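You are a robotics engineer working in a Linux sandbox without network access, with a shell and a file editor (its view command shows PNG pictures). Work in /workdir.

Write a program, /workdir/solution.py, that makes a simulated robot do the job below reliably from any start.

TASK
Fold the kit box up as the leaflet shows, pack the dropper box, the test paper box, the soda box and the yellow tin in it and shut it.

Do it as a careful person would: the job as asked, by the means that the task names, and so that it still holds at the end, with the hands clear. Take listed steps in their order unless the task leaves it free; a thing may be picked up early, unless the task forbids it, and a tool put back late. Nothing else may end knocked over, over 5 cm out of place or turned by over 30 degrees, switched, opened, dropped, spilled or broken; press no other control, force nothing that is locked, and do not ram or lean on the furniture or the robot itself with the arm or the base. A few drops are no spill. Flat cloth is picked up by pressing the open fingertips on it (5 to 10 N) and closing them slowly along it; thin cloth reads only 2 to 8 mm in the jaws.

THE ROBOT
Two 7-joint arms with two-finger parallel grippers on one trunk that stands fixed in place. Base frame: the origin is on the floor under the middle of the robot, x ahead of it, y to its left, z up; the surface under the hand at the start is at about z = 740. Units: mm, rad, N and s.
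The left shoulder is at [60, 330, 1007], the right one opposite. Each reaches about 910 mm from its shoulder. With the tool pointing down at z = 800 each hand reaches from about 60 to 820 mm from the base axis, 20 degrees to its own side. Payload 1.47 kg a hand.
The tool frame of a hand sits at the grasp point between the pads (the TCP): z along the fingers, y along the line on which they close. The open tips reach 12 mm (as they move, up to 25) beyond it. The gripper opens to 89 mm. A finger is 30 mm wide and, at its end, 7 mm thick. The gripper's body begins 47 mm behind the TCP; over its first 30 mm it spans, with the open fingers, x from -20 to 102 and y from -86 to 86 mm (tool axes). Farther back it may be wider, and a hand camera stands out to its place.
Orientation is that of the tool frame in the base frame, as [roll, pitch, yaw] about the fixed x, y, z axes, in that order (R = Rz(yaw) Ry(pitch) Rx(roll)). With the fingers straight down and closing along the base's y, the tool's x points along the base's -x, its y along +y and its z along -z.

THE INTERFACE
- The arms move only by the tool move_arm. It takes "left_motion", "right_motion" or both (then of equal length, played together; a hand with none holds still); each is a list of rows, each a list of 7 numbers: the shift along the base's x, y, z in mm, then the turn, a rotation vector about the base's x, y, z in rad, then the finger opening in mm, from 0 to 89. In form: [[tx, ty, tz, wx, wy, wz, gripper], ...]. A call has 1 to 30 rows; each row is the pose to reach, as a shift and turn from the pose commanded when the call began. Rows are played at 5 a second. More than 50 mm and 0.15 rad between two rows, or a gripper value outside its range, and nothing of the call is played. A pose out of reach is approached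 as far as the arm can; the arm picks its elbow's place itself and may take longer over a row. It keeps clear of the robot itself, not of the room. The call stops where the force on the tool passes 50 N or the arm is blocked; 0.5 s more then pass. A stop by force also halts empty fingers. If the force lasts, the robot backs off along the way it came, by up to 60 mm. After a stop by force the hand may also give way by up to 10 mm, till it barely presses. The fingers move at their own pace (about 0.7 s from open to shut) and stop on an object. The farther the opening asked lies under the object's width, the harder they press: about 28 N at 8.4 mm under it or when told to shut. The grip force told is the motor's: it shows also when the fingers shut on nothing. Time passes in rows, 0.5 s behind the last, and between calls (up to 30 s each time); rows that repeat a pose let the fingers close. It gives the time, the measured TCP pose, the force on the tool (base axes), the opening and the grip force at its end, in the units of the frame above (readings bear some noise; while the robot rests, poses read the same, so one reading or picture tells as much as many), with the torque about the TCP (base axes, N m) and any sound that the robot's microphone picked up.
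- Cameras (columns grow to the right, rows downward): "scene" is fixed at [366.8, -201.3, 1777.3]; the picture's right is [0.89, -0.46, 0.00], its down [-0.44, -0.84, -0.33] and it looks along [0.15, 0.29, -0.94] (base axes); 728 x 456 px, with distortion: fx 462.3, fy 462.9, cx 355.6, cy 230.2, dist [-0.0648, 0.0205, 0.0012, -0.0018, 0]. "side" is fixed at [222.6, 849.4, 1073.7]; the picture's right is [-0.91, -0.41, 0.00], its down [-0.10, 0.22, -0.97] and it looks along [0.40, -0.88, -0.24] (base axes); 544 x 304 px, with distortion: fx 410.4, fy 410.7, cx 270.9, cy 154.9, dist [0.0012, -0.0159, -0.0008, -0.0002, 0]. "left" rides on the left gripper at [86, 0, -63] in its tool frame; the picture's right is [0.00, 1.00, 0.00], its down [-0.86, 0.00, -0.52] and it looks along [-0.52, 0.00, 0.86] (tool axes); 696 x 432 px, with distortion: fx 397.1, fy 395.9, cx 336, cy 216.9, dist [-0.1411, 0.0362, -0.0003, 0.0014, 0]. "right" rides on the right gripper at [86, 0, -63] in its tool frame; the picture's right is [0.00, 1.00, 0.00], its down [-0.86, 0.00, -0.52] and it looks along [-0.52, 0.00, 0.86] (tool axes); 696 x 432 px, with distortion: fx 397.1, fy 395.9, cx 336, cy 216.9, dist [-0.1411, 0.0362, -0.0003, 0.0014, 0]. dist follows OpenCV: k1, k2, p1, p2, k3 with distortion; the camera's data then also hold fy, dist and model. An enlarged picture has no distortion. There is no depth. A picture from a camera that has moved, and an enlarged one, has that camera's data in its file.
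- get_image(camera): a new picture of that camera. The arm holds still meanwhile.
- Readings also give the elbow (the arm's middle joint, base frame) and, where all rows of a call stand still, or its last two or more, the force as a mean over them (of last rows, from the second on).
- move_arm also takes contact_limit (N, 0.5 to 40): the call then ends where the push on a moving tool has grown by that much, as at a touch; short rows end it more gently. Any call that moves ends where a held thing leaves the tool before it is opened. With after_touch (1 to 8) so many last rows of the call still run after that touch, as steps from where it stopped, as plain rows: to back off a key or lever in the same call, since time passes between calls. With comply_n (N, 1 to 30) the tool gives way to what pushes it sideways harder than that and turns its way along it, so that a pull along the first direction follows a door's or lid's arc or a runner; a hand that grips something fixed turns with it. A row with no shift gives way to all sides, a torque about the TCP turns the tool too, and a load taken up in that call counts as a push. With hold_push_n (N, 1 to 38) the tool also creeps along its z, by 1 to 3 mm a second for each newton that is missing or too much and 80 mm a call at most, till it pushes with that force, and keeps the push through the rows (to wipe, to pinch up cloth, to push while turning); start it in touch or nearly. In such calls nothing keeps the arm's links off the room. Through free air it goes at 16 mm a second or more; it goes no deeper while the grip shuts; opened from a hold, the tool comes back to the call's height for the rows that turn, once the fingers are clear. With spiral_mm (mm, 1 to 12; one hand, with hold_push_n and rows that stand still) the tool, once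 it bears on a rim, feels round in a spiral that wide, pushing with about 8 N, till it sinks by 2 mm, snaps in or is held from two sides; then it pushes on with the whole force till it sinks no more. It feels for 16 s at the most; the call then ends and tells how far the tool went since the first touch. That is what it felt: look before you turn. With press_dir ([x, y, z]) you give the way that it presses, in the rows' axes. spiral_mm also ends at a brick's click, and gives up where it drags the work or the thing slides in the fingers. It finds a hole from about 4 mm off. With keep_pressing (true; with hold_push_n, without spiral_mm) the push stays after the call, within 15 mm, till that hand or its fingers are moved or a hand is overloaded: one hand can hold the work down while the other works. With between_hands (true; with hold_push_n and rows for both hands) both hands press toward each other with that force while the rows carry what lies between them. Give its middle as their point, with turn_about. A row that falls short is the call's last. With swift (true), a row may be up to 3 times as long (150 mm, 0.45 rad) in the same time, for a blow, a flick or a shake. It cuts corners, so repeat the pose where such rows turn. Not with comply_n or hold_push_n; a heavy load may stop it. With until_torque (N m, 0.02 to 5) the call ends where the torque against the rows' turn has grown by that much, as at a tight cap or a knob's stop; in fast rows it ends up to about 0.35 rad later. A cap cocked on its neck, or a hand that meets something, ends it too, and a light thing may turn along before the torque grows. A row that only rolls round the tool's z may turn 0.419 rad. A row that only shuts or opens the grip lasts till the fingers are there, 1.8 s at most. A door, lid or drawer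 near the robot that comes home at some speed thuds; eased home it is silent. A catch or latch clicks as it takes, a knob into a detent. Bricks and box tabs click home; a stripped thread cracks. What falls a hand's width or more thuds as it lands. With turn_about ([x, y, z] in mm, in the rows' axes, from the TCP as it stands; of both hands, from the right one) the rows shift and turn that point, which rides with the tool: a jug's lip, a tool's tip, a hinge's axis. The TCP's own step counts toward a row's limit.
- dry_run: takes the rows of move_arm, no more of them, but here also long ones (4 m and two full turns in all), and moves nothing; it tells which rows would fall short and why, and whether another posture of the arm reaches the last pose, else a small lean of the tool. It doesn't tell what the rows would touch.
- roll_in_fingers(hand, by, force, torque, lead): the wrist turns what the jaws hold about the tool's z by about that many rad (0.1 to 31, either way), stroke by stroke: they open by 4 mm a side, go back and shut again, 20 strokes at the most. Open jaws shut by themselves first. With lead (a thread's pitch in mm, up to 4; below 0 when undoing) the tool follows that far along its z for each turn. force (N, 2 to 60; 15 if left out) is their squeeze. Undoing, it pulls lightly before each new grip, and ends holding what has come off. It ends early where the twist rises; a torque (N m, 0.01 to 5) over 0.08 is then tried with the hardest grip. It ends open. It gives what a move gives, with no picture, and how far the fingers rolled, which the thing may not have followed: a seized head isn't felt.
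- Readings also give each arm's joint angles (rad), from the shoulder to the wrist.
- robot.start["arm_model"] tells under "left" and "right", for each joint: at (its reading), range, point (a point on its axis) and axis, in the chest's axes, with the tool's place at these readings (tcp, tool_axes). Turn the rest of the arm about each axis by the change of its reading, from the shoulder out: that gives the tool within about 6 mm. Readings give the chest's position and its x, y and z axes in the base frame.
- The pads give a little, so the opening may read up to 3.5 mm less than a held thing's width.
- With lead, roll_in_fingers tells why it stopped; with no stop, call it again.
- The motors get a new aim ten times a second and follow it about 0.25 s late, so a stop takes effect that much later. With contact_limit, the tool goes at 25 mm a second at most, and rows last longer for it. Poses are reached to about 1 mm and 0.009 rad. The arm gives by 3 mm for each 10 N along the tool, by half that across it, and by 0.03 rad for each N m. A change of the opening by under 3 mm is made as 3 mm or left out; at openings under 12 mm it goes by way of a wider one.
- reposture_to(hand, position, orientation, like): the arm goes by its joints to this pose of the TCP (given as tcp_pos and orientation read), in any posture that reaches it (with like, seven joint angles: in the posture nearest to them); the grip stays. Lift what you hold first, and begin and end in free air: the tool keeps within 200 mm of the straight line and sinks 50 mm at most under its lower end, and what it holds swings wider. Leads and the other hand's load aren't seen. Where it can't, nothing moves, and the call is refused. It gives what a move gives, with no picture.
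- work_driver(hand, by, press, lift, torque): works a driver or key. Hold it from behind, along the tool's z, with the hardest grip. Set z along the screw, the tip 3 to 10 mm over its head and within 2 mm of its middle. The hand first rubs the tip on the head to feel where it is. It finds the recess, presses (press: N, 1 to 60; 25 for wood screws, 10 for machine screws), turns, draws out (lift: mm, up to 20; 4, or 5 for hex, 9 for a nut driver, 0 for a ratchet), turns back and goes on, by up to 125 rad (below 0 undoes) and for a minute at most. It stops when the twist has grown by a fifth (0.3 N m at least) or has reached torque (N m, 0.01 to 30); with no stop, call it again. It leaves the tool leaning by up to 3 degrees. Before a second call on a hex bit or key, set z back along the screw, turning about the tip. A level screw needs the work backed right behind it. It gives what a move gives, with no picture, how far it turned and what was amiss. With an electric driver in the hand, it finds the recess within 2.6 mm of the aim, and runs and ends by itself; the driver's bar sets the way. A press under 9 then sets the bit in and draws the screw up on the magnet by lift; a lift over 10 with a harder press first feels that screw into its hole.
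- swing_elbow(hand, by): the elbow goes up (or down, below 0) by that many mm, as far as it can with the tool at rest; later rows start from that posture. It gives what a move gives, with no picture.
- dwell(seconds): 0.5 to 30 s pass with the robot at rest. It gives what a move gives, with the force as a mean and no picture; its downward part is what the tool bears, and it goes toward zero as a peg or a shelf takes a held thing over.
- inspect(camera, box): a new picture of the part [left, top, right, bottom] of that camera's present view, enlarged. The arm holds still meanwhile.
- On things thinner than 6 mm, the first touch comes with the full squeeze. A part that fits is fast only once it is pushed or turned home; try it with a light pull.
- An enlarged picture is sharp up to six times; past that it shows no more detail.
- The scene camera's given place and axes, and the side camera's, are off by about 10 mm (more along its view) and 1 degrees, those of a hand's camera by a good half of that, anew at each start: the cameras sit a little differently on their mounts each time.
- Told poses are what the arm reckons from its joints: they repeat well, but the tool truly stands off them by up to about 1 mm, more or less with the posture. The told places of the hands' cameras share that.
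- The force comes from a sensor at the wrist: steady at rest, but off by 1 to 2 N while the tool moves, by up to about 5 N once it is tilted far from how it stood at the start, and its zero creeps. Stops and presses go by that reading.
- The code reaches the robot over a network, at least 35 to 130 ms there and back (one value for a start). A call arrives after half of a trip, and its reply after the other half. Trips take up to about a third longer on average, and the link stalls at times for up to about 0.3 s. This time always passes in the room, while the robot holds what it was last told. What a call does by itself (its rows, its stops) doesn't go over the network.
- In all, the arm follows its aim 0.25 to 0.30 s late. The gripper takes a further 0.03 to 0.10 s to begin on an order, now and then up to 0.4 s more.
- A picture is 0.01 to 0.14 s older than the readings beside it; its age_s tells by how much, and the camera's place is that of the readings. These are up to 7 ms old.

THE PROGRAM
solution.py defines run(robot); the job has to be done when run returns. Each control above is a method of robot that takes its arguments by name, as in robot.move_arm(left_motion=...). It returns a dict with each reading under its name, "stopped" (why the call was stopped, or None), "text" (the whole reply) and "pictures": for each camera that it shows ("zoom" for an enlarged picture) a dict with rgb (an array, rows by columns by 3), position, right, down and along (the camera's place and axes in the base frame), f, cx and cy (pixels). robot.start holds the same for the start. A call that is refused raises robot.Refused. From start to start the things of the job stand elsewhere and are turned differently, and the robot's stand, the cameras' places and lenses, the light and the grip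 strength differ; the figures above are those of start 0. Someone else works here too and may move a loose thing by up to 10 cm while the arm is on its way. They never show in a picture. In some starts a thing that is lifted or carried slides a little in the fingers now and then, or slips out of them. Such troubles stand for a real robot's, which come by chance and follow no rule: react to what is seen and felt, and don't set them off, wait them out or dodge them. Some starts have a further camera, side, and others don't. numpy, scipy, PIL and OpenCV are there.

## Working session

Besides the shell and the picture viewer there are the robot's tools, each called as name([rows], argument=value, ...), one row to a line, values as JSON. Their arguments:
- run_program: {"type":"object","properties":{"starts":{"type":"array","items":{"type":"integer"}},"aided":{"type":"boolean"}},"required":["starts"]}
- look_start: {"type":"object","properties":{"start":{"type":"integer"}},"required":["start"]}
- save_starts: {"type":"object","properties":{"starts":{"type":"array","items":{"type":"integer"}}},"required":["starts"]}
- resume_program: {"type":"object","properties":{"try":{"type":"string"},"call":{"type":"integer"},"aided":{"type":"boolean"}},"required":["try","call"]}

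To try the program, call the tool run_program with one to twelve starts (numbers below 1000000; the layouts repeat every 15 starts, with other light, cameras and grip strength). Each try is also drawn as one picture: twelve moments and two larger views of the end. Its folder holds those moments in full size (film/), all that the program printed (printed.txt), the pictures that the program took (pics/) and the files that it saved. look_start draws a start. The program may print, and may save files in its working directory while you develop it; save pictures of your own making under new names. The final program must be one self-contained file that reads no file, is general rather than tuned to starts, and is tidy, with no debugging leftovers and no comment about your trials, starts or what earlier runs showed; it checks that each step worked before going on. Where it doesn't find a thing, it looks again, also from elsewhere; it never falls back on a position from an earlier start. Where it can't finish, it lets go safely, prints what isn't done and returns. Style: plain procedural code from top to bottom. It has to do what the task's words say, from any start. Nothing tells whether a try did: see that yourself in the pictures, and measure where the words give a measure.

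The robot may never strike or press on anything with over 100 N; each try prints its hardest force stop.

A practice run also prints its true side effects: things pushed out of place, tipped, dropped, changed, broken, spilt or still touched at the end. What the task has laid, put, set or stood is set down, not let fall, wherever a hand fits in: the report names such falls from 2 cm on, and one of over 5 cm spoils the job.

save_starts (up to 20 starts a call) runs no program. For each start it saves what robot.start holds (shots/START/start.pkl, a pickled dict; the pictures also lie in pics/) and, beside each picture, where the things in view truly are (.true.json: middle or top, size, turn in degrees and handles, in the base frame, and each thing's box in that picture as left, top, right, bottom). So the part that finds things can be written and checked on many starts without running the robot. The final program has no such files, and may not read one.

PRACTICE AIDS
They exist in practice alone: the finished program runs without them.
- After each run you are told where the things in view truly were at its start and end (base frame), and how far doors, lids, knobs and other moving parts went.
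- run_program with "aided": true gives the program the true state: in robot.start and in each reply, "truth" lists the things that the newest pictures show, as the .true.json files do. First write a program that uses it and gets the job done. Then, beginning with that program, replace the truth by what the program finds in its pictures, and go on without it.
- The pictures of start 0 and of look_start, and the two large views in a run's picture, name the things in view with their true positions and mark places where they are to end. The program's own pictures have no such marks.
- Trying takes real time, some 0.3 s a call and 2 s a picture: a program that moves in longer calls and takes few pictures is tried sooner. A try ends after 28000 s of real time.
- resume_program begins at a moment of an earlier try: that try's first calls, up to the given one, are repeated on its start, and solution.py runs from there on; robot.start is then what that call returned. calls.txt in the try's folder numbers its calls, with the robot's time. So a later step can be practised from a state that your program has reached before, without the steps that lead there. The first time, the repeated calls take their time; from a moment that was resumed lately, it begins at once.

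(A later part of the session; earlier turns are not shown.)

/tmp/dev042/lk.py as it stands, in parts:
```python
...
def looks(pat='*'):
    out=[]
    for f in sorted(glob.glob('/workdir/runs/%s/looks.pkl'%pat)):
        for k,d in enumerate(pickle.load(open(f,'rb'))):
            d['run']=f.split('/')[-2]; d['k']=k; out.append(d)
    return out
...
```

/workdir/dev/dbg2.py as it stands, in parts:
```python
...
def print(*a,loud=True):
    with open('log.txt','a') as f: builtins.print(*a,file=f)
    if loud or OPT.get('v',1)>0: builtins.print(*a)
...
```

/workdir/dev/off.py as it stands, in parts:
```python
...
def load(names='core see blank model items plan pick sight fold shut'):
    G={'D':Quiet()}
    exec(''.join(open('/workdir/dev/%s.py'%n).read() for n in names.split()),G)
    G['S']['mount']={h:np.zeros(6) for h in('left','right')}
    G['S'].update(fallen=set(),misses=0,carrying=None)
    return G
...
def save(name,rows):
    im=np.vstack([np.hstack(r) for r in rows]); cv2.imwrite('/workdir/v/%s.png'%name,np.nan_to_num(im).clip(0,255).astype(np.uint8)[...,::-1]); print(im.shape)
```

```bash
cd /workdir/runs; for s in 45 54; do echo "=== $s"; awk '/^== 11 /{p=1} p' 044_start$s/log.txt | head -60 | cut -c1-220; done
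```

```text
=== 45
== 11 #329 t=651 folding a wing ('wing', 1)
   #330 SHORT right 20.19 [ 0.2  0.3 -0.3] [ 0.6  0.5 -0.   1.9  0.8  0.6  1.5]
   #335 [509.4  84.4 183.4] sc728 1s | err [ 0.8 -0.8 -0.2] 
   hold lid l[  0.7 174.4   9.9] F[-1.7  0.3 28. ] w0.0
   #343 [509.2  84.  183.6] sc651 2s wing+=0 | err [ 0.6 -0.9 -0.1] 
   braced l[-16.3 178.1   9.7] F[ 9.8 -3.6 26.8] w0.0
   braced l[  2.5 170.9   9.7] F[ 1.6 -2.3 26.1] w0.0
   #349 [493.5  79.3 183.5] sc623 1s | err [-0.1 -0.8 -0. ] 
   braced l[  0.1 174.2   9.6] F[-4.9 -2.8 27.7] w0.0
   lift 0.6 [35.9  1. ] [20.8 18. ] [-1.9 15.9] [-0.1  0.2 -0.3]
   #357 SHORT right 26.17 [ 0.2  0.4 -0.2] [ 0.6  0.5 -0.3  2.   0.2  0.8  1.7]
   further r[ 34.7 245.9  21.8] F[ 0.2  0.4 -0.2] w51.7
   #360 lifted [496.2  79.2 182.1] wing+=2
   over r[ 23.3 245.9  17.3] F[-0.   0.5 -0.2] w51.7
   #369 [497.9  77.3 181.5] sc635 1s wing+=4 | err [ 0.4 -1.2 -0.1] 
   braced l[  0.5 173.6   9.9] F[-4.2  0.6 26.2] w0.0
   lift 0.7 [36.5  1.2] [28.  21.6] [18.4 31. ] [9.2 2.8 4.9]
   further r[ 56.7 246.7  39.7] F[6.7 3.2 9.2] w54.0
   #380 lifted [499.7  78.5 180.4] wing+=37
   over r[ 23.7 244.7  16.7] F[1.  0.8 4.6] w52.4
   #389 [499.9  77.3 180.4] sc567 4s wing+=92 | err [-0.4 -1.1  0.2] wing+=91
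== 12 #389 t=764 folding a wing ('wing', -1)
   #393 [500.7  77.3 180.2] sc588 1s wing-=-1 | err [ 0.3 -1.1 -0.1] 
   braced l[  1.1 174.1   9.9] F[ 3.8  3.2 26.4] w0.0
   lift -3.3 [37.7 -5.6] [32.1 13.6] [24.7 23.1] [-9.   2.   1.4]
   further r[-60.2 245.4  33.9] F[-5.  -0.2  1.2] w53.2
   #404 lifted [498.3  78.7 181.3] wing-=34
   over r[-24.6 245.   20.5] F[-3.1  0.3  3.2] w52.8
   #413 [498.9  77.9 181.2] sc558 2s wing-=91 | err [ 0.7 -0.9 -0.1] wing-=89
== 13 #413 t=808 folding the flap
   #417 [498.5  77.9 181.2] sc566 2s flap=0 | err [ 0.4 -1.  -0.1] 
   braced l[  0.8 174.    9.5] F[-2.8 -7.9 27.3] w0.0
   lift 0.8 [37.4  0.3] [30.9 21.1] [22.3 30.8] [-3.5 10.5  6.5]
   further r[  0.9 277.4  40.6] F[-3.9  5.  10.5] w53.2
   #428 lifted [498.3  78.7 181.3] flap=39
   over r[  1.  243.6  14.2] F[-0.3  0.8  2.6] w52.4
   #437 [498.7  77.9 181.3] sc728 3s flap=100 | err [ 0.4 -0.4 -0. ] flap=96
== 14 #437 t=854 raising the back wall
   #438 SHORT left 17.64 [0.3 0.7 0.3] [ 1.   0.6 -0.3  1.9  1.   0.6  1.5]
   #443 [498.1  78.3 181.1] sc782 2s | err [ 0.3 -0.2 -0. ] 
   hold front wall l[ -0.7 -76.5  51.8] F[ 2.3  4.1 19.7] w0.0
   #451 [498.1  79.1 181. ] sc608 2s back wa=4 | err [ 0.8 -2.  -0. ] wall to=86 inner w=93
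   flap r[ -0.3 295.9  35.9] F[-0.1 -2.5 -0.2] w3.2
   up r[ -0.5  42.6 226.6] F[-1.6  1.2 -0.7] w3.2
   #456 up [496.3  81.4 180.3] lid=88 flap=-4
   #463 [501.3  95.7 180.7] sc289 3s back wa=40 | err [ 4.  16.3 -0.3] flap=37
   #463 MISREAD [ 4.  16.3 -0.3] back wa=40/-99
   #464 SHORT left 15.91 [ 0.4  0.9 -0.1] [ 0.6  0.2 -0.4  2.3  1.   0.8 -0.6]
== 15 #465 t=916 packing
   #471 [496.3  84.1 180.7] sc646 1s back wa=29 | err [ 0.7 -0.3 -0.3] 
   #471 MISREAD [ 0.7 -0.3 -0.3] back wa=29/2
   see dropper box right 26 0.92 [ 558.  -311.8] err [0.  0.2] 1
   grip dropper box 29.5 6.0 [0. 0.] False [ 56.3 395.9   3.9]
   route 72 [150. 350.] [150.  55.] [49. 30.]
   DROP dropper box 49 30 -> [38.4 23.6 35. ]
packing: dropped for practice
   #496 [495.9  83.7 180.7] sc678 1s back wa=29 | err [ 0.3 -0.7 -0.3] 
   see dropper box top 0 0.86 [542.4  58.2] err [ 7.4 -2.8] -3
   see dropper box left 346 0.67 [530.5  63.4] err [-4.5  2.4] 1
   see dropper box above 0 0.89 [540.3  60.2] err [ 5.3 -0.8] -1
=== 54
== 11 #272 t=536 folding a wing ('wing', 1)
   twisted right [ 2.  -0.1 -2.1  1.9 -0.1  1.2  0.9]
   untwisted [-0.   0.  -0.2  1.9 -0.   1.2  0.9] None [ 539.7 -419.7 1001.7  -60.1    0.     0.    89. ]
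   #276 SHORT left 22.04 [-0.6 -0.1 -0.1] [0.3 0.7 0.4 1.8 0.3 0.5 1.8]
   #281 [ 553.8 -115.    -1.7] sc553 2s | err [-0.5  1.3 -0. ] 
   hold lid r[  0.9 174.9   9.3] F[-1.4  0.9 27. ] w0.0
   #289 [ 554.2 -114.6   -1.7] sc512 2s wing+=-1 | err [-0.1  1.7  0. ] 
   braced r[ -3.8 175.4   9.3] F[ 8.9 -3.4 27.4] w0.0
   braced r[  3.6 171.8   9.2] F[ 3.8 -2.3 26.2] w0.0
   #295 [ 549.7 -113.5   -1.7] sc491 1s | err [-0.7  1.6 -0.2] 
   braced r[  0.8 174.9   9.2] F[-6.3 -3.4 26.5] w0.0
   lift 0.5 [35.8  1. ] [21.5 17.5] [ 0.1 16.2] [-0.6 -0.4 -0.1]
   #303 SHORT left 22.2 [-0.8 -0.4 -0.2] [ 0.3  0.6  0.1  1.7 -0.   0.9  1.9]
   further l[ 38.4 245.9  22.3] F[-0.8 -0.4 -0.2] w52.4
   #306 lifted [ 553.8 -113.3   -0.1] wing+=6
   over l[ 22.4 244.3  16.7] F[ 0.4 -0.6  4.7] w52.8
   #315 [ 553.9 -111.5    0.2] sc426 2s wing+=92 | err [-0.7  1.2 -0.1] wing+=91
== 12 #315 t=618 folding a wing ('wing', -1)
   #319 [ 553.9 -111.5    0.2] sc440 2s wing-=3 | err [-1.2  1.2 -0.2] 
   braced r[  1.7 174.9   9.3] F[ 3.3  2.6 27.7] w0.0
   lift -3.1 [37.4 -5. ] [32.8 13.9] [25.3 23.8] [-9.6  0.9  1.7]
   further l[-61.5 244.6  34.1] F[-5.3 -0.3  1.1] w52.8
   #330 lifted [ 553.6 -113.4   -0.2] wing-=34
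   over l[-24.7 243.9  20.9] F[-4.1 -1.4  2.8] w52.4
   #339 [ 553.3 -111.9   -0.2] sc522 2s wing-=92 | err [-0.3  1.6 -0. ] wing-=90
== 13 #339 t=659 folding the flap
   #343 [ 552.9 -111.9   -0.2] sc465 1s flap=1 | err [-0.7  1.6 -0. ] 
   braced r[  1.9 174.8   9.2] F[-1.1 -5.7 27.6] w0.0
   lift 0.9 [36.5  0.2] [30.  21.7] [20.8 31.3] [-3.8 10.   7.7]
   further l[  1.9 274.5  41.3] F[-3.6  3.6  9.2] w52.8
   #354 lifted [ 553.6 -113.4   -0.2] flap=41
   over l[  0.7 242.9  14.1] F[-0.6  1.1  2.7] w51.9
   #363 [ 552.9 -112.5   -0.2] sc524 2s flap=99 | err [-0.8  0.8  0. ] flap=96
== 14 #363 t=703 raising the back wall
   #364 SHORT right 19.55 [0.5 0.3 0.2] [0.4 0.6 0.2 1.8 0.6 0.5 1.7]
   #369 [ 552.5 -112.9   -0.2] sc609 1s | err [-1.2  0.4 -0.2] 
   hold front wall r[ -0.4 -78.   51. ] F[ 3.2  1.6 19.5] w0.0
   #377 [ 553.9 -117.9   -0.1] sc561 2s back wa=0 | err [ 1.7 -2.  -0. ] wall to=84 inner w=94
   flap l[  0.5 299.1  23.2] F[-0.6  2.1  0. ] w3.2
   up l[ -0.   43.2 227.9] F[-0.5  0.6 -0.5] w3.2
   #382 up [ 551.3 -115.4    1.1] wall to=87 inner w=91 lid=82 flap=-5
   #389 [ 553.9 -117.9   -0.1] sc188 3s back wa=40 | err [ 2.1 -4.5 -0.2] back wa=5 lid=40 flap=37
   #389 MISREAD [ 2.1 -4.5 -0.2] back wa=40/5
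raising the back wall: the box is not seen where it was
   #390 SHORT right 16.72 [ 0.9  0.3 -0.3] [-0.2  0.3  0.3  2.1  0.7  0.8 -0.5]
   #400 [ 550.9 -118.5    0.4] sc828 3s | err [ 1.5 -0.4  0.3] lid=38
   #404 [ 549.5 -119.5    0.7] sc242 3s | err [ 0.3 -1.3  0.6] 
   hold front wall r[ -0.  -77.1  52.2] F[ 2.5  2.1 21.3] w0.0
   #412 [ 549.5 -119.1    0.8] sc233 2s back wa=41 | err [ 0.1 -0.7  0.5] inner w=89
   #412 MISREAD [ 0.1 -0.7  0.5] back wa=41/5
   #413 SHORT right 13.96 [ 0.8  0.3 -0.4] [-0.2  0.3  0.3  2.1  0.7  0.8 -0.5]
== 15 #414 t=811 packing
   #420 [ 549.1 -118.1    0. ] sc671 1s back wa=30 | err [0.3 0.7 0. ] 
   #420 MISREAD [0.3 0.7 0. ] back wa=30/5
   see dropper box right 0 0.93 [ 520.  -355.6] err [-0.   0.4] 0
   grip dropper box 29.5 6.0 [0. 0.] False [ -29.7 -237.     4.9]
   route 74 [ -7. -90.]
   DROP dropper box -7 -90 -> [ -6.2 -89.9  78. ]
packing: dropped for practice
   #442 [ 549.1 -118.5    0. ] sc670 2s back wa=30
```

```bash
cd /workdir/runs; for d in 043_* 044_*; do echo -n "$d: "; python3 - <<EOF
import pickle,sys
import numpy as np
try:
    L=pickle.load(open('$d/looks.pkl','rb'))
except Exception as e:
    print(e); sys.exit()
A={}
for l in L:
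    if l['what']=='raising the back wall':
        print({k if isinstance(k,str) else k[0]+'-+'[k[1]>0]:round(v) for k,v in {**A,**l['angles']}.items() if k[0] in ('back ear','side')}, end=' ')
        break
    A.update(l['angles'])
EOF
grep -E "^   #[0-9]+ up " $d/log.txt | head -1 | cut -c1-120; done
```

```text
043_start30: {'side+': 89, 'side-': 89, 'back ear+': 85, 'back ear-': 86}    #384 up [505.4  83.4 179.7] back wa=90 lid=12 flap=8
043_start31: {'side+': 89, 'side-': 89, 'back ear+': 83, 'back ear-': 85}    #368 up [501.4 -63.6   0.3] back wa=90 lid=12 flap=8
043_start32: {'side+': 89, 'side-': 89, 'back ear+': 86, 'back ear-': 85}    #356 up [455.2  24.8 180. ] back wa=90 lid=12 flap=9
043_start34: {'side+': 89, 'side-': 89, 'back ear+': 84, 'back ear-': 85}    #378 up [551.2  76.  180. ] wall to=91 inner w=88 back wa=90 lid=11 flap=8
043_start35: {'side+': 89, 'back ear+': 87, 'side-': 89, 'back ear-': 87}    #363 up [498.8  49.2 181.3] back wa=90 lid=11 flap=9
043_start36: {'side+': 89, 'back ear+': 85, 'side-': 89, 'back ear-': 84}    #392 up [504.7  73.4 179.7] lid=11 flap=9
043_start37: {'side+': 89, 'back ear+': 85, 'side-': 89, 'back ear-': 85}    #475 up [450.7  52.1 179.9] lid=11 flap=9
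043_start39: {'side+': 89, 'back ear+': 84, 'side-': 89, 'back ear-': 86}    #391 up [ 557.2 -124.6    1.2] back wa=90 lid=11 flap=9
043_start40: {'side+': 89, 'side-': 89, 'back ear-': 86, 'back ear+': 87}    #375 up [591.6  72.2 179.1] back wa=90 lid=12 flap=8
043_start41: {'side+': 89, 'back ear+': 84, 'side-': 89, 'back ear-': 85}    #413 up [548.6  72.6 179.7] back wa=90 lid=11 flap=9
043_start43: {'side+': 89, 'side-': 89, 'back ear+': 85, 'back ear-': 87}    #367 up [502.6 103.2 178.4] back wa=90 lid=12 flap=8
043_start44: {'side+': 89, 'side-': 89, 'back ear+': 85, 'back ear-': 85}    #419 up [493.6  69.4 182.5] back wa=90 lid=11 flap=9
044_start35: {'side+': 89, 'back ear+': 85, 'side-': 89, 'back ear-': 86}    #347 up [502.6  58.6 180.4] wall to=91 inner w=88 back wa=90 lid=12 flap=8
044_start37: {'side+': 89, 'back ear+': 84, 'side-': 89, 'back ear-': 85}    #474 up [435.9  44.4 184.5] wall to=87 inner w=91 lid=12 flap=8
044_start41: {'side+': 89, 'back ear+': 84, 'side-': 89, 'back ear-': 86}    #380 up [557.8  68.6 178.1] back wa=90 lid=11 flap=9
044_start45: {'side+': 89, 'side-': 89, 'back ear+': 85, 'back ear-': 86}    #456 up [496.3  81.4 180.3] lid=88 flap=-4
044_start46: {'side+': 89, 'side-': 89, 'back ear+': 83, 'back ear-': 85}    #365 up [504.6 -75.6   1. ] back wa=88 lid=14 flap=8
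044_start47: {'side+': 89, 'side-': 89, 'back ear+': 87, 'back ear-': 85}    #374 up [453.8  26.2 180. ] wall to=90 inner w=88 back wa=90 lid=11 flap=8
044_start48: {'side+': 89, 'back ear+': 86, 'side-': 89, 'back ear-': 86}    #363 up [502.2 -64.6  -0.5] back wa=89 lid=12 flap=9
044_start49: {'side+': 89, 'side-': 89, 'back ear+': 85, 'back ear-': 85}    #366 up [548.2  74.6 179.9] wall to=88 inner w=90 back wa=90 lid=11 flap=9
044_start53: {'side+': 89, 'back ear+': 88, 'side-': 89, 'back ear-': 86}    #419 up [504.2  71.4 180.1] back wa=90 lid=12 flap=8
044_start54: {'side+': 89, 'back ear+': 84, 'side-': 89, 'back ear-': 85}    #382 up [ 551.3 -115.4    1.1] wall to=87 inner w=91 lid=82 flap=-5
044_start55: {'side+': 89, 'side-': 89, 'back ear-': 86, 'back ear+': 85}    #394 up [597.9  70.9 177.2] wall to=89 inner w=89 lid=12 flap=8
044_start57: {'side+': 89, 'back ear+': 85, 'side-': 89, 'back ear-': 86}    #446 up [544.6 -72.   -1.6] back wa=90 lid=12 flap=8
```

```bash
cd /workdir/runs; ls 044_start54 044_start54/pics | head -80; sed -n 1,200p 044_start54/log.txt | awk '/^== 3 /{p=1} /^== 11 /{p=0} p' | cut -c1-200
```

```text
044_start54:
calls.txt
chart.png
errs.pkl
film
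film.png
log.txt
looks.pkl
pair667.pkl
pair685.pkl
pics
printed.txt
shut658_scene.png
shut658_side.png
solution.py
state_1.pkl
state_10.pkl
state_11.pkl
state_12.pkl
state_13.pkl
state_14.pkl
state_15.pkl
state_16.pkl
state_2.pkl
state_3.pkl
state_4.pkl
state_5.pkl
state_6.pkl
state_7.pkl
state_8.pkl
state_9.pkl

044_start54/pics:
000_left.json
000_left.png
000_right.json
000_right.png
000_scene.json
000_scene.png
000_side.json
000_side.png
003_left.json
003_left.png
004_right.json
004_right.png
007_left.json
007_left.png
008_right.json
008_right.png
011_left.json
011_left.png
012_right.json
012_right.png
018_right.json
018_right.png
036_left.json
036_left.png
037_right.json
037_right.png
051_left.json
051_left.png
052_right.json
052_right.png
065_left.json
065_left.png
066_right.json
066_right.png
079_left.json
079_left.png
080_right.json
080_right.png
082_right.json
082_right.png
083_scene.json
083_scene.png
084_side.json
084_side.png
091_right.json
091_right.png
092_scene.json
== 3 #73 t=166 folding a side ('side', 1)
   #77 [ 555. -116.    0.] sc615 2s side+=0 | err [ 0.1 -0.3  0. ] 
   braced l[ 0.1 35.1  8.7] F[-6.5  1.9 27.8] w0.0
   lift 0.9 [43.7  1.2] [29.7 23. ] [ 8.1 23.7] [ 0.2 -0.   0.3]
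   #85 SHORT right 19.99 [0.7 0.2 0.4] [ 0.6  0.7 -0.4  1.7  0.3  1.   1.7]
   further r[ 47.4 -34.7  31. ] F[0.7 0.2 0.4] w51.9
   #88 lifted [ 552.3 -116.3   -1.4] side+=6
   over r[ 26.2 -34.7  29.5] F[2.4 0.5 6.4] w52.8
   #97 [ 552.  -117.2   -2. ] sc537 2s side+=80 | err [0.1 0.1 0.1] side+=80
== 4 #97 t=211 folding a side ('side', -1)
   #101 [ 552.  -117.6   -1.8] sc549 4s side-=0 | err [-0.  -0.3  0.3] 
   braced l[ 0.8 35.3  9. ] F[ 2.7 -3.1 28. ] w0.0
   lift -3.1 [45.5 -5.1] [38.8 18.2] [30.  30.2] [-7.7 -0.6  2.1]
   further r[-68.3 -34.4  41.3] F[-3.8  0.7  0.9] w52.4
   #112 lifted [ 553.1 -116.4   -1.2] side-=34
   over r[-28.3 -34.5  31.2] F[-5.1 -0.4  4.1] w52.8
   #121 [ 553.2 -116.6   -1.1] sc529 2s side-=81 | err [ 0.  -0.2  0.1] side-=81
== 5 #121 t=258 folding a back ear ('back ear', -1)
   #122 SHORT left 23.53 [-0.3 -0.1 -0.1] [0.2 0.7 0.4 1.8 0.2 0.5 1.9]
   #127 [ 552.2 -114.6   -1.1] sc588 4s | err [-0.2  0.9 -0.1] 
   hold floor front r[ -0.5 -35.4   9.5] F[-0.4  3.  26.6] w0.0
   #135 [ 553.6 -113.8   -0.9] sc455 2s back ea-=-1 | err [1.  1.8 0.1] 
   #143 [ 551.2 -115.2   -1.5] sc424 3s back ea-=88 | err [-1.4  0.5 -0.4] side-=77 back ea-=85
== 6 #143 t=300 folding a back ear ('back ear', 1)
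   #147 [ 551.2 -115.    -1.5] sc454 2s back ea+=-2 | err [-1.4  1.  -0.4] 
   #155 [ 551.8 -114.8   -1.3] sc475 2s back ea+=85 | err [-1.   1.6 -0.1] side+=76 back ea+=83
== 7 #155 t=324 folding a front ear ('front ear', -1)
   #156 SHORT right 16.25 [ 1.3 -0.1 -0.1] [ 0.4  0.4 -0.2  2.1  0.9  0.7  1.1]
   #161 [ 551.4 -116.8   -0.9] sc514 2s | err [-0.6 -0.2  0.3] 
   hold floor rear l[-0.3 34.9  8.9] F[-1.3 -0.1 26.7] w0.0
   #169 [ 553.6 -117.    -1.4] sc471 3s front e-=-3 | err [ 1.2 -0.3 -0.3] 
   #177 [ 553.2 -117.    -1.4] sc614 2s front e-=86 | err [ 0.8 -0.3 -0.3] front e-=85
== 8 #177 t=365 folding a front ear ('front ear', 1)
   #181 [ 553.2 -117.    -1.4] sc635 2s front e+=-1 | err [ 0.8 -0.3 -0.3] 
   #189 [ 552.6 -116.4   -1.2] sc731 3s front e+=87 | err [-0.   0.3 -0. ] front e+=86
== 9 #189 t=388 raising the front wall
   #196 [ 553.8 -117.4   -1.5] sc1270 9s front w=0 wall to=0 | err [ 1.1 -0.7 -0.3] 
   braced l[-2.7 35.4  8.9] F[-1.   2.1 27.1] w0.0
   lift 0.9 [47.2  0.6] [41.5 26.8] [33.6 38.4] [-0.6 -7.9  3.3]
   further r[  -0.1 -129.8   50.3] F[-3.5 -7.9  9.5] w54.7
   #207 lifted [ 552.8 -116.5   -1.2] wall to=21 inner w=2
   over r[   0.2 -113.1   43.5] F[ 0.8 -3.1  1.2] w53.2
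   pinch r[  -0.3 -135.4   20. ] F[-1.   1.8  0.4] w3.2
   #213 SHORT left 21.23 [-0.5 -0.1 -0.1] [0.2 0.7 0.4 1.8 0.3 0.5 1.8]
   #220 [ 555.4 -116.2   -1.7] sc581 2s | err [ 1.8 -0.  -0.1] front w=41 wall to=33
   hold floor rear l[ 0.2 35.   8.8] F[-1.7 -0.2 26.2] w0.0
   #231 [ 556.8 -115.8   -1.7] sc1090 11s front w=38 wall to=8 | err [2.4 0.8 0.1] 
== 10 #231 t=466 locking the front wall
   #238 [ 557.2 -116.4   -1.7] sc1102 12s front w=38 wall to=8 | err [ 2.8 -0.   0.1] 
   #242 rolled [ 554.4 -116.4   -1.7] front w=89 wall to=71 inner w=11 side+=84 front e+=107 side-=84 front e-=103
   #245 backed [ 554.4 -116.4   -1.7] wall to=82 inner w=9 side+=87 front e+=103 side-=87 front e-=100
   #246 stopped: stopped in row 4 (right hand): the held thing left the tool; the commanded pose is now the l[-1.3 35.2  8.8] F[-2.4  0.5 27.6] r[ -0.1 -70.5  41.9] F[-0.8  0.5  4.8]
   down r[  0.3 -74.8  19.7] F[0.2 0.5 4.9] w35.6
   #249 down [ 554.4 -116.4   -1.7] wall to=98 inner w=47 side+=90 front e+=91 side-=90 front e-=91
   closing r[  0.5 -78.2  15.5] F[0.7 0.8 5.8] w30.0
   #252 closing [ 554.4 -116.4   -1.7] inner w=57
   closing r[  0.4 -78.5  15.2] F[3.4 3.6 0.9] w25.2
   #255 closing [ 554.4 -116.6   -1.7] wall to=92 inner w=66
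   closing r[  0.1 -80.2  16. ] F[2.4 4.2 0.7] w17.6
   #258 closing [ 554.4 -116.6   -1.7] wall to=80 inner w=86
   closing r[  0.4 -82.7  16.6] F[-2.  -0.5  1.7] w10.8
   #261 closing [ 554.4 -116.6   -1.7] wall to=69 inner w=107
   seat r[  0.6 -83.8  15.8] F[-4.8 -0.9 11.8] w9.2
   #264 heard: click, click
   top r[  0.4 -77.   54.2] F[-0.9  0.2  3.4] w0.0
   #272 [ 555.2 -117.4   -1.7] sc1101 10s front w=90 wall to=96 | err [ 0.6 -0.8  0.1] wall to=82 inner w=97
```

```bash
cd /workdir/runs; ls 044_start54/pics/*.png | sed 's/.*\///' | awk -F_ '$1>385 && $1<425' | tr '\n' ' '; echo; grep -nE "^ *(37[0-9]|38[0-9])\b" 044_start54/calls.txt | cut -c1-200; cat ../dev/mont.py
```

```text
389_left.png 390_scene.png 391_side.png 395_left.png 396_scene.png 397_side.png 403_left.png 404_scene.png 405_side.png 409_scene.png 410_side.png 415_left.png 416_scene.png 417_side.png 
370:370 715.3 s move_arm
371:371 717.6 s move_arm
372:372 719.2 s move_arm
373:373 720.8 s move_arm
374:374 722.2 s move_arm
375:375 722.3 s get_image
376:376 724.6 s get_image
377:377 724.7 s get_image
378:378 729.1 s move_arm
379:379 736.5 s move_arm
380:380 738.3 s move_arm
381:381 738.4 s get_image
382:382 738.4 s get_image
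383:383 745.0 s dwell
384:384 750.4 s move_arm
385:385 752.6 s move_arm
386:386 756.2 s move_arm
387:387 756.2 s get_image
388:388 759.3 s get_image
389:389 759.4 s get_image
import sys,glob,os
from PIL import Image, ImageDraw
# usage: mont.py out cols width files...   (files relative to the last run folder unless they exist)
out,cols,w=sys.argv[1],int(sys.argv[2]),int(sys.argv[3])
d=os.environ.get('RUN') or sorted(glob.glob('/workdir/runs/*'))[-1]
fs=[]
for a in sys.argv[4:]:
    g=sorted(glob.glob(a)) or sorted(glob.glob(d+'/'+a)) or sorted(glob.glob(d+'/'+a+'.png'))
    fs+=[x for x in g if x.endswith('.png')]
ims=[Image.open(f).convert('RGB') for f in fs]
ims=[i.resize((w,int(i.height*w/i.width)),Image.LANCZOS) for i in ims]
h=max(i.height for i in ims); rows=(len(ims)+cols-1)//cols
W=Image.new('RGB',(w*cols,h*rows)); D=ImageDraw.Draw(W)
for k,(i,f) in enumerate(zip(ims,fs)):
    W.paste(i,(w*(k%cols),h*(k//cols))); D.text((w*(k%cols)+3,h*(k//cols)+2),'/'.join(f.split('/')[-2:])[:-4],fill=(255,255,0))
W.save('/workdir/v/'+out+'.png'); print(d,len(fs),W.size)
```

```bash
cd /workdir/runs; python3 - <<'EOF'
from PIL import Image
import json
d='044_start54/pics/'
ims=[]
for f in ['409_side','416_scene','415_left','403_left']:
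    i=Image.open(d+f+'.png').convert('RGB'); print(f,i.size)
    ims.append(i.resize((760,int(i.height*760/i.width)),Image.LANCZOS))
W=Image.new('RGB',(1520,960))
for k,i in enumerate(ims): W.paste(i,(760*(k%2),480*(k//2)))
W.save('/workdir/v/out.png')
EOF
```

```text
Traceback (most recent call last):
  File "<stdin>", line 6, in <module>
FileNotFoundError: [Errno 2] No such file or directory: '044_start54/pics/409_side.png'
```

View /workdir/v/out.png

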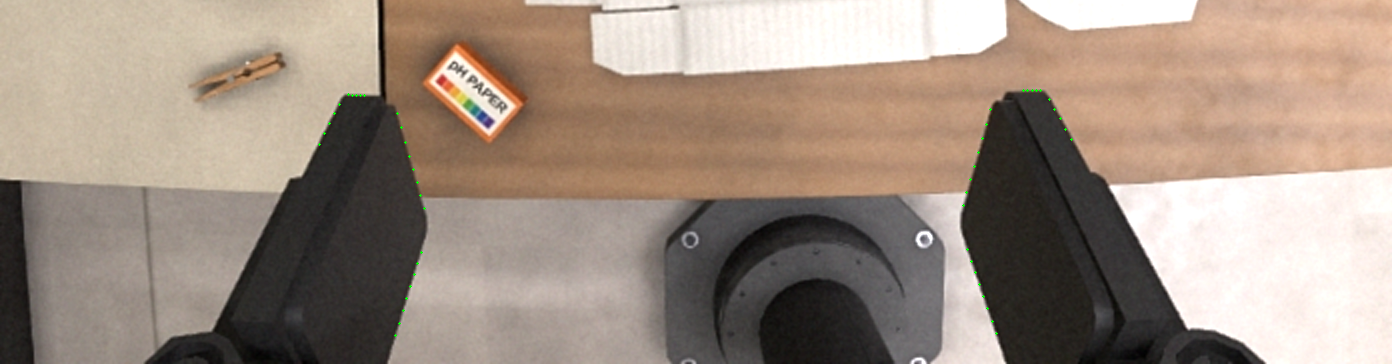

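```bash
cd /workdir/runs; python3 - <<'EOF'
from PIL import Image
import json
d='044_start54/pics/'
ims=[]
for f,box in [('410_side',None),('409_scene',None),('415_left',None),('403_left',None)]:
    i=Image.open(d+f+'.png').convert('RGB'); print(f,i.size)
    ims.append(i.resize((760,int(i.height*760/i.width)),Image.LANCZOS))
W=Image.new('RGB',(1520,960))
for k,i in enumerate(ims): W.paste(i,(760*(k%2),480*(k//2)))
W.save('/workdir/v/out.png')
EOF
```

```text
410_side (544, 304)
409_scene (728, 456)
415_left (696, 432)
403_left (696, 432)
```

View /workdir/v/out.png

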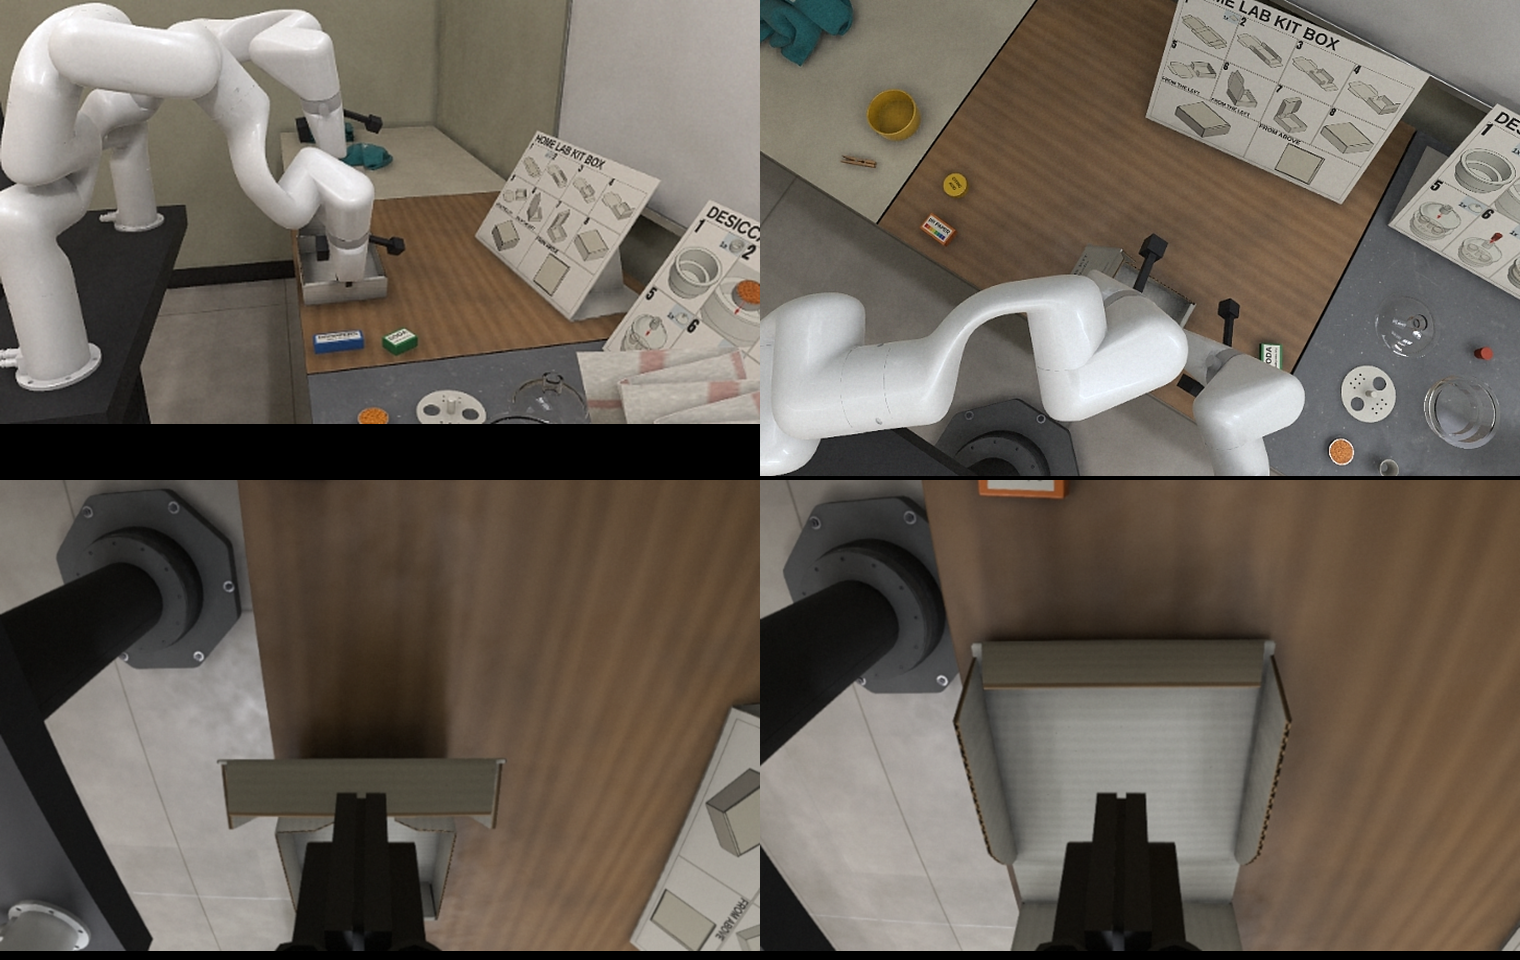

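```bash
cd /workdir/runs; ls 044_start45/pics/*.png | sed 's/.*\///' | awk -F_ '$1>470 && $1<505' | tr '\n' ' '; python3 - <<'EOF'
from PIL import Image
import json,glob
ims=[]
for f,box in [('044_start54/pics/410_side',(190,150,310,230)),('044_start54/pics/417_side',(190,130,310,230)),('044_start54/pics/416_scene',(240,190,460,340))]:
    i=Image.open(f+'.png').convert('RGB').crop(box)
    ims.append(i.resize((700,int(i.height*700/i.width)),Image.LANCZOS))
W=Image.new('RGB',(1400,1100))
for k,i in enumerate(ims): W.paste(i,(700*(k%2),590*(k//2)))
W.save('/workdir/v/out.png')
EOF
```

```text
476_right.png 477_scene.png 478_side.png 482_scene.png 483_side.png 488_right.png 489_scene.png 490_side.png 496_left.png 497_scene.png 498_side.png 502_right.png 
```

View /workdir/v/out.png

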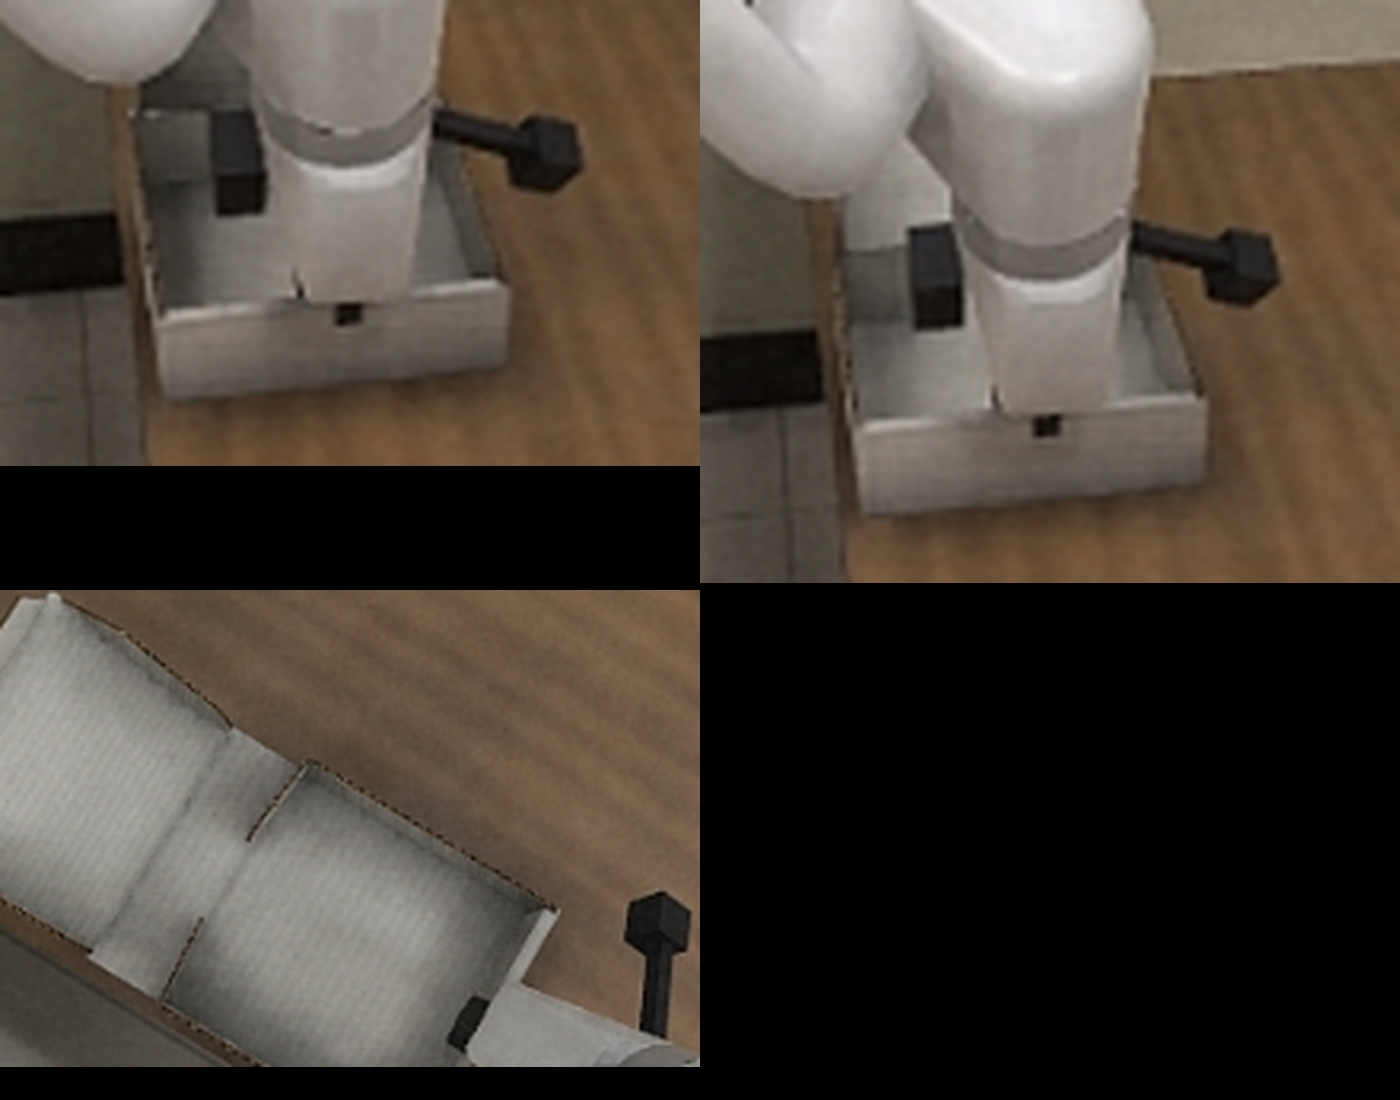

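```bash
cd /workdir/dev; sed -n 1,45p blank.py; cd ../runs; for d in 044_start45 044_start54 044_start46 043_start31; do echo $d; grep -E "back ea.=" $d/log.txt | cut -c1-150 | tail -5; done
```

```text
# The blank

def blank_panels():
    """Each panel of the flat blank: its parent, a point of its hinge, its way out from there and its outline."""
    both = lambda half: half + [(-u, v) for u, v in half[::-1]]
    panels = {
        'floor': (None, (0, 0), (0, 0), both([(81.5, -86.6), (81.5, 86.5)])),
        'front wall': ('floor', (0, -86.6), (0, -1), both([(82.3, -134.8), (82.3, -86.6)])),
        'wall top': ('front wall', (0, -134.8), (0, -1), both([(78, -141.7), (78, -134.8)])),
        'inner wall': ('wall top', (0, -141.7), (0, -1), both([(62, -186.5), (74.5, -186.5), (78, -141.7)])),
        'back wall': ('floor', (0, 86.5), (0, 1), both([(81, 86.5), (81, 134.8)])),
        'lid': ('back wall', (0, 134.8), (0, 1), both([(77, 134.8), (77, 297.4)])),
        'flap': ('lid', (0, 297.4), (0, 1), both([(71.4, 297.4), (60, 335.4)]))}
    for s in (1, -1):
        for name, parent, hinge, d, outline in (
                ('side', 'floor', (81.5, 0), (1, 0), [(81.5, -83), (128, -83), (128, 83), (81.5, 83)]),
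                ('front ear', ('side', s), (105, -83), (0, -1), [(84, -142), (115.5, -142), (126, -123), (126, -83), (84, -83)]),
                ('back ear', ('side', s), (105, 83), (0, 1), [(84.3, 83), (126.3, 83), (126.3, 117), (116, 136), (84.3, 136)]),
                ('wing', 'lid', (77, 216), (1, 0), [(77, 140.5), (84, 142.5), (91, 147), (101, 157.5), (108, 169.5),
                                                    (115.5, 184.5), (115.5, 274), (77, 289.5)])):
            panels[name, s] = (parent, A(*hinge) * (s, 1), A(*d) * (s, 1), (A(*outline) * (s, 1))[::s])
    return {name: (parent, A(*hinge, 1.5), A(*d, 0), A(*outline)) for name, (parent, hinge, d, outline) in panels.items()}


PANELS = blank_panels()


def within(outline, points, margin=0):
    """Which points lie in a convex outline that runs anticlockwise."""
    outward = (outline[np.arange(len(outline)) - 1] - outline)[:, ::-1] * (-1, 1)
    return (points[..., :2] @ outward.T <= (outline * outward).sum(1) + margin * np.hypot(*outward.T)).all(-1)


def on_blank(points):
    return np.any([within(panel[3], points) for panel in PANELS.values()], 0)


def rim(outline, spacing=4.):
    """Points along an outline and the outward normals there."""
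    points, normals = [], []
    for a, b in zip(outline, np.roll(outline, -1, 0)):
        n = max(int(np.linalg.norm(b - a) / spacing), 1)
        points += [a + (b - a) * (k + 0.5) / n for k in range(n)]
044_start45
   #199 [507.8  85.2 183.2] sc592 2s back ea-=88 | err [ 0.1 -0.2 -0. ] side-=78 back ea-=85
   #203 [507.8  85.2 183.2] sc602 2s back ea+=-1 | err [ 0.1 -0.2 -0. ] 
   #211 [507.8  85.2 183.2] sc682 2s back ea+=88 | err [ 0.1 -0.2 -0. ] side+=77 back ea+=85
   #680 [496.1  83.7 181. ] sc676 1s back wa=28 | err [ 0.5 -0.7 -0. ] back ea+=82
   #718 [495.9  83.3 181. ] sc465 1s back wa=30 | err [-0.4 -1.1 -0. ] back ea+=72
044_start54
   #147 [ 551.2 -115.    -1.5] sc454 2s back ea+=-2 | err [-1.4  1.  -0.4] 
   #155 [ 551.8 -114.8   -1.3] sc475 2s back ea+=85 | err [-1.   1.6 -0.1] side+=76 back ea+=83
   #630 46 [ 549.6 -119.6   -0.3] lid=121 back ea+=155 wing+=113 back ea-=164 wing-=103
   #635 68 [ 549.8 -120.1   -0.6] back wa=24 lid=126 back ea+=170 wing+=103 back ea-=170
   #669 [ 551.5 -135.9   -1.3] sc1035 10s back wa=50 lid=34 | err [ 0.9 -1.   0.2] back wa=15 lid=78 back ea+=103 wing+=91 back ea-=103 wing-=90
044_start46
   #127 [505.1 -74.1  -0.3] sc430 2s back ea-=-2 | err [1.3 1.1 0.4] 
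   #135 [503.3 -74.5  -0.7] sc432 3s back ea-=88 | err [-0.5  1.  -0.1] side-=77 back ea-=85
   #139 [503.3 -74.3  -0.7] sc469 3s back ea+=-2 | err [-0.5  1.4  0. ] 
   #147 [503.3 -74.7  -0.7] sc485 2s back ea+=85 | err [-0.5  1.   0. ] side+=75 back ea+=83
043_start31
   #121 [505.1 -61.3   0.3] sc462 1s back ea-=88 | err [-0.   0.9 -0.3] side-=77 back ea-=85
   #125 [504.3 -61.1   0.2] sc491 2s back ea+=-2 | err [-0.8  1.1 -0.4] 
   #133 [506.7 -62.3   0.7] sc472 3s back ea+=86 | err [1.5 0.1 0.2] side+=77 back ea+=83
   #474 46 [500.8 -64.6  -0.6] back wa=90 lid=44 back ea-=90
   #479 68 [501.3 -66.4  -0.5] lid=65 back ea+=90
```

```bash
cd /workdir/runs; grep -B14 -A12 "stopped:.*50 N" 044_start45/log.txt | cut -c1-220 | head -60; echo ......; grep -B10 -A12 "stopped:.*50 N" 044_start57/log.txt | cut -c1-220 | head -60
```

```text
   #99 SHORT left 22.17 [0.4 0.3 0.7] [ 0.3  0.5  0.1  1.9 -0.   0.9  2. ]
   further l[ 44.6 -34.6  32.5] F[0.4 0.3 0.7] w52.4
   #102 lifted [500.7  81.8 181.7] 
   over l[ 26.6 -34.2  28.3] F[0.3 0.3 0.8] w52.4
   #111 [500.8  82.2 182.2] sc461 3s side+=2 | err [ 0.4 -0.1 -0.1] 
   braced r[ 2.5 34.8  9.2] F[-5.7 -0.3 26.3] w0.0
   lift 1.4 [45.3  2.5] [29.  23.2] [ 6.7 24.3] [0.4 0.2 0.7]
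   #119 SHORT left 23.29 [0.4 0.3 0.5] [ 0.3  0.5  0.1  1.9 -0.   0.9  2. ]
   further l[ 44.5 -34.7  30.3] F[0.4 0.3 0.5] w51.9
   #122 lifted [497.9  82.6 183.9] side+=6
   over l[ 27.3 -33.9  29.5] F[3.6 1.7 5.6] w52.8
   #131 [498.8  82.6 184. ] sc382 3s side+=80 | err [0.7 0.  0. ] side+=80
== 4 #131 t=281 folding a side ('side', -1)
   #135 [498.8  82.6 184. ] sc392 2s side-=0 | err [0.7 0.  0. ] 
   #136 stopped: stopped in row 7 (right hand): the force on the tool passed its limit at 50 N (the reading l[   0.9 -149.4  129.7] F[0.3 0.2 0.6] r[12.7 33.3  9.6] F[-0.3  0.9  1.6]
folding a side: stopped in row 7 (right hand): the force on the tool passed its limit at 50 N (the readings are from after the stop); the commanded pose is now the measured one
   #149 [507.8  85.2 184. ] sc420 2s | err [ 0.8 -0.4  0.1] 
   hold floor rear r[-0.2 34.4  9.1] F[-1.  -0.9 25.3] w0.0
   #157 [507.8  85.6 184. ] sc410 2s side-=0 | err [0.8 0.  0.1] 
   braced r[-0.3 34.8  9.1] F[ 4.  -1.2 27.3] w0.0
   lift -2.6 [45.8 -4.2] [39.3 19.5] [30.4 31.1] [-7.7 -0.9  2.6]
   further l[-69.1 -34.6  42. ] F[-3.6  1.9  0.1] w52.8
   #168 lifted [508.   85.4 183.3] side-=34
   over l[-28.6 -34.1  31.3] F[-6.2  0.3  3.9] w53.2
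   #177 [510.2  85.2 183.8] sc451 3s side-=80 | err [ 2.3 -0.2  0.5] side-=81
== 5 #177 t=355 folding a back ear ('back ear', -1)
   #178 SHORT right 22.75 [-0.   0.3  0. ] [ 0.6  0.5 -0.   2.   0.8  0.6  1.4]
......
   #306 closing [551.8 -73.2  -2.9] wall to=70 inner w=106 side-=88
   seat r[  0.1 -83.   18.9] F[-4.6 -3.7 15.5] w9.2
   #309 heard: click, click
   top r[  0.  -77.5  54.6] F[-0.6 -2.1  2.4] w0.0
   #317 [552.7 -73.2  -2.9] sc1112 9s front w=90 wall to=89 | err [ 0.7 -0.  -0.1] wall to=82 inner w=97
== 11 #317 t=640 folding a wing ('wing', 1)
   #318 SHORT left 20.94 [-0.7  0.2 -0.7] [0.4 0.6 0.1 1.8 0.6 0.6 1.5]
   #323 [551.7 -72.2  -2.9] sc574 1s | err [0.3 0.3 0.1] 
   hold lid r[ -0.2 175.8   9.9] F[-2.9 -2.2 27.7] w0.0
   #331 [551.7 -71.6  -2.9] sc519 1s wing+=-1 | err [0.4 0.6 0.2] 
   #332 stopped: stopped in row 8 (right hand): the force on the tool passed its limit at 50 N (the reading l[ -0.7 289.8 130. ] F[ 0.2  0.1 -0.5] r[ -4.9 174.4  10.8] F[ 0.1 -0.3  0.5]
folding a wing: stopped in row 8 (right hand): the force on the tool passed its limit at 50 N (the readings are from after the stop); the commanded pose is now the measured one
   #345 [547.3 -72.2  -2.9] sc575 1s | err [0.6 0.9 0.1] 
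   hold lid r[  0.1 175.2   9.9] F[-2.2 -1.6 27.4] w0.0
   #353 [547.3 -71.8  -2.9] sc515 1s wing+=-1 | err [-0.1  1.1 -0. ] 
   braced r[ -2.3 175.1  10.2] F[10.8 -2.1 26.7] w0.0
   braced r[  3.3 172.6  10.2] F[ 1.4 -3.9 27.1] w0.0
   #359 [545.1 -71.7  -2.9] sc491 1s | err [0.5 0.6 0.1] 
   braced r[ -0.3 175.2  10. ] F[-4.3 -2.3 27. ] w0.0
   lift 0.6 [36.3  1.4] [22.2 17.9] [ 0.8 16.6] [-0.3  0.3 -0.5]
   #367 SHORT left 24.27 [-0.   0.2 -0.6] [ 0.4  0.6 -0.1  1.7  0.1  0.9  1.7]
   further l[ 36.7 244.9  21.8] F[-0.   0.2 -0.6] w52.5
   #370 lifted [547.  -71.6  -1.8] wing+=5
```

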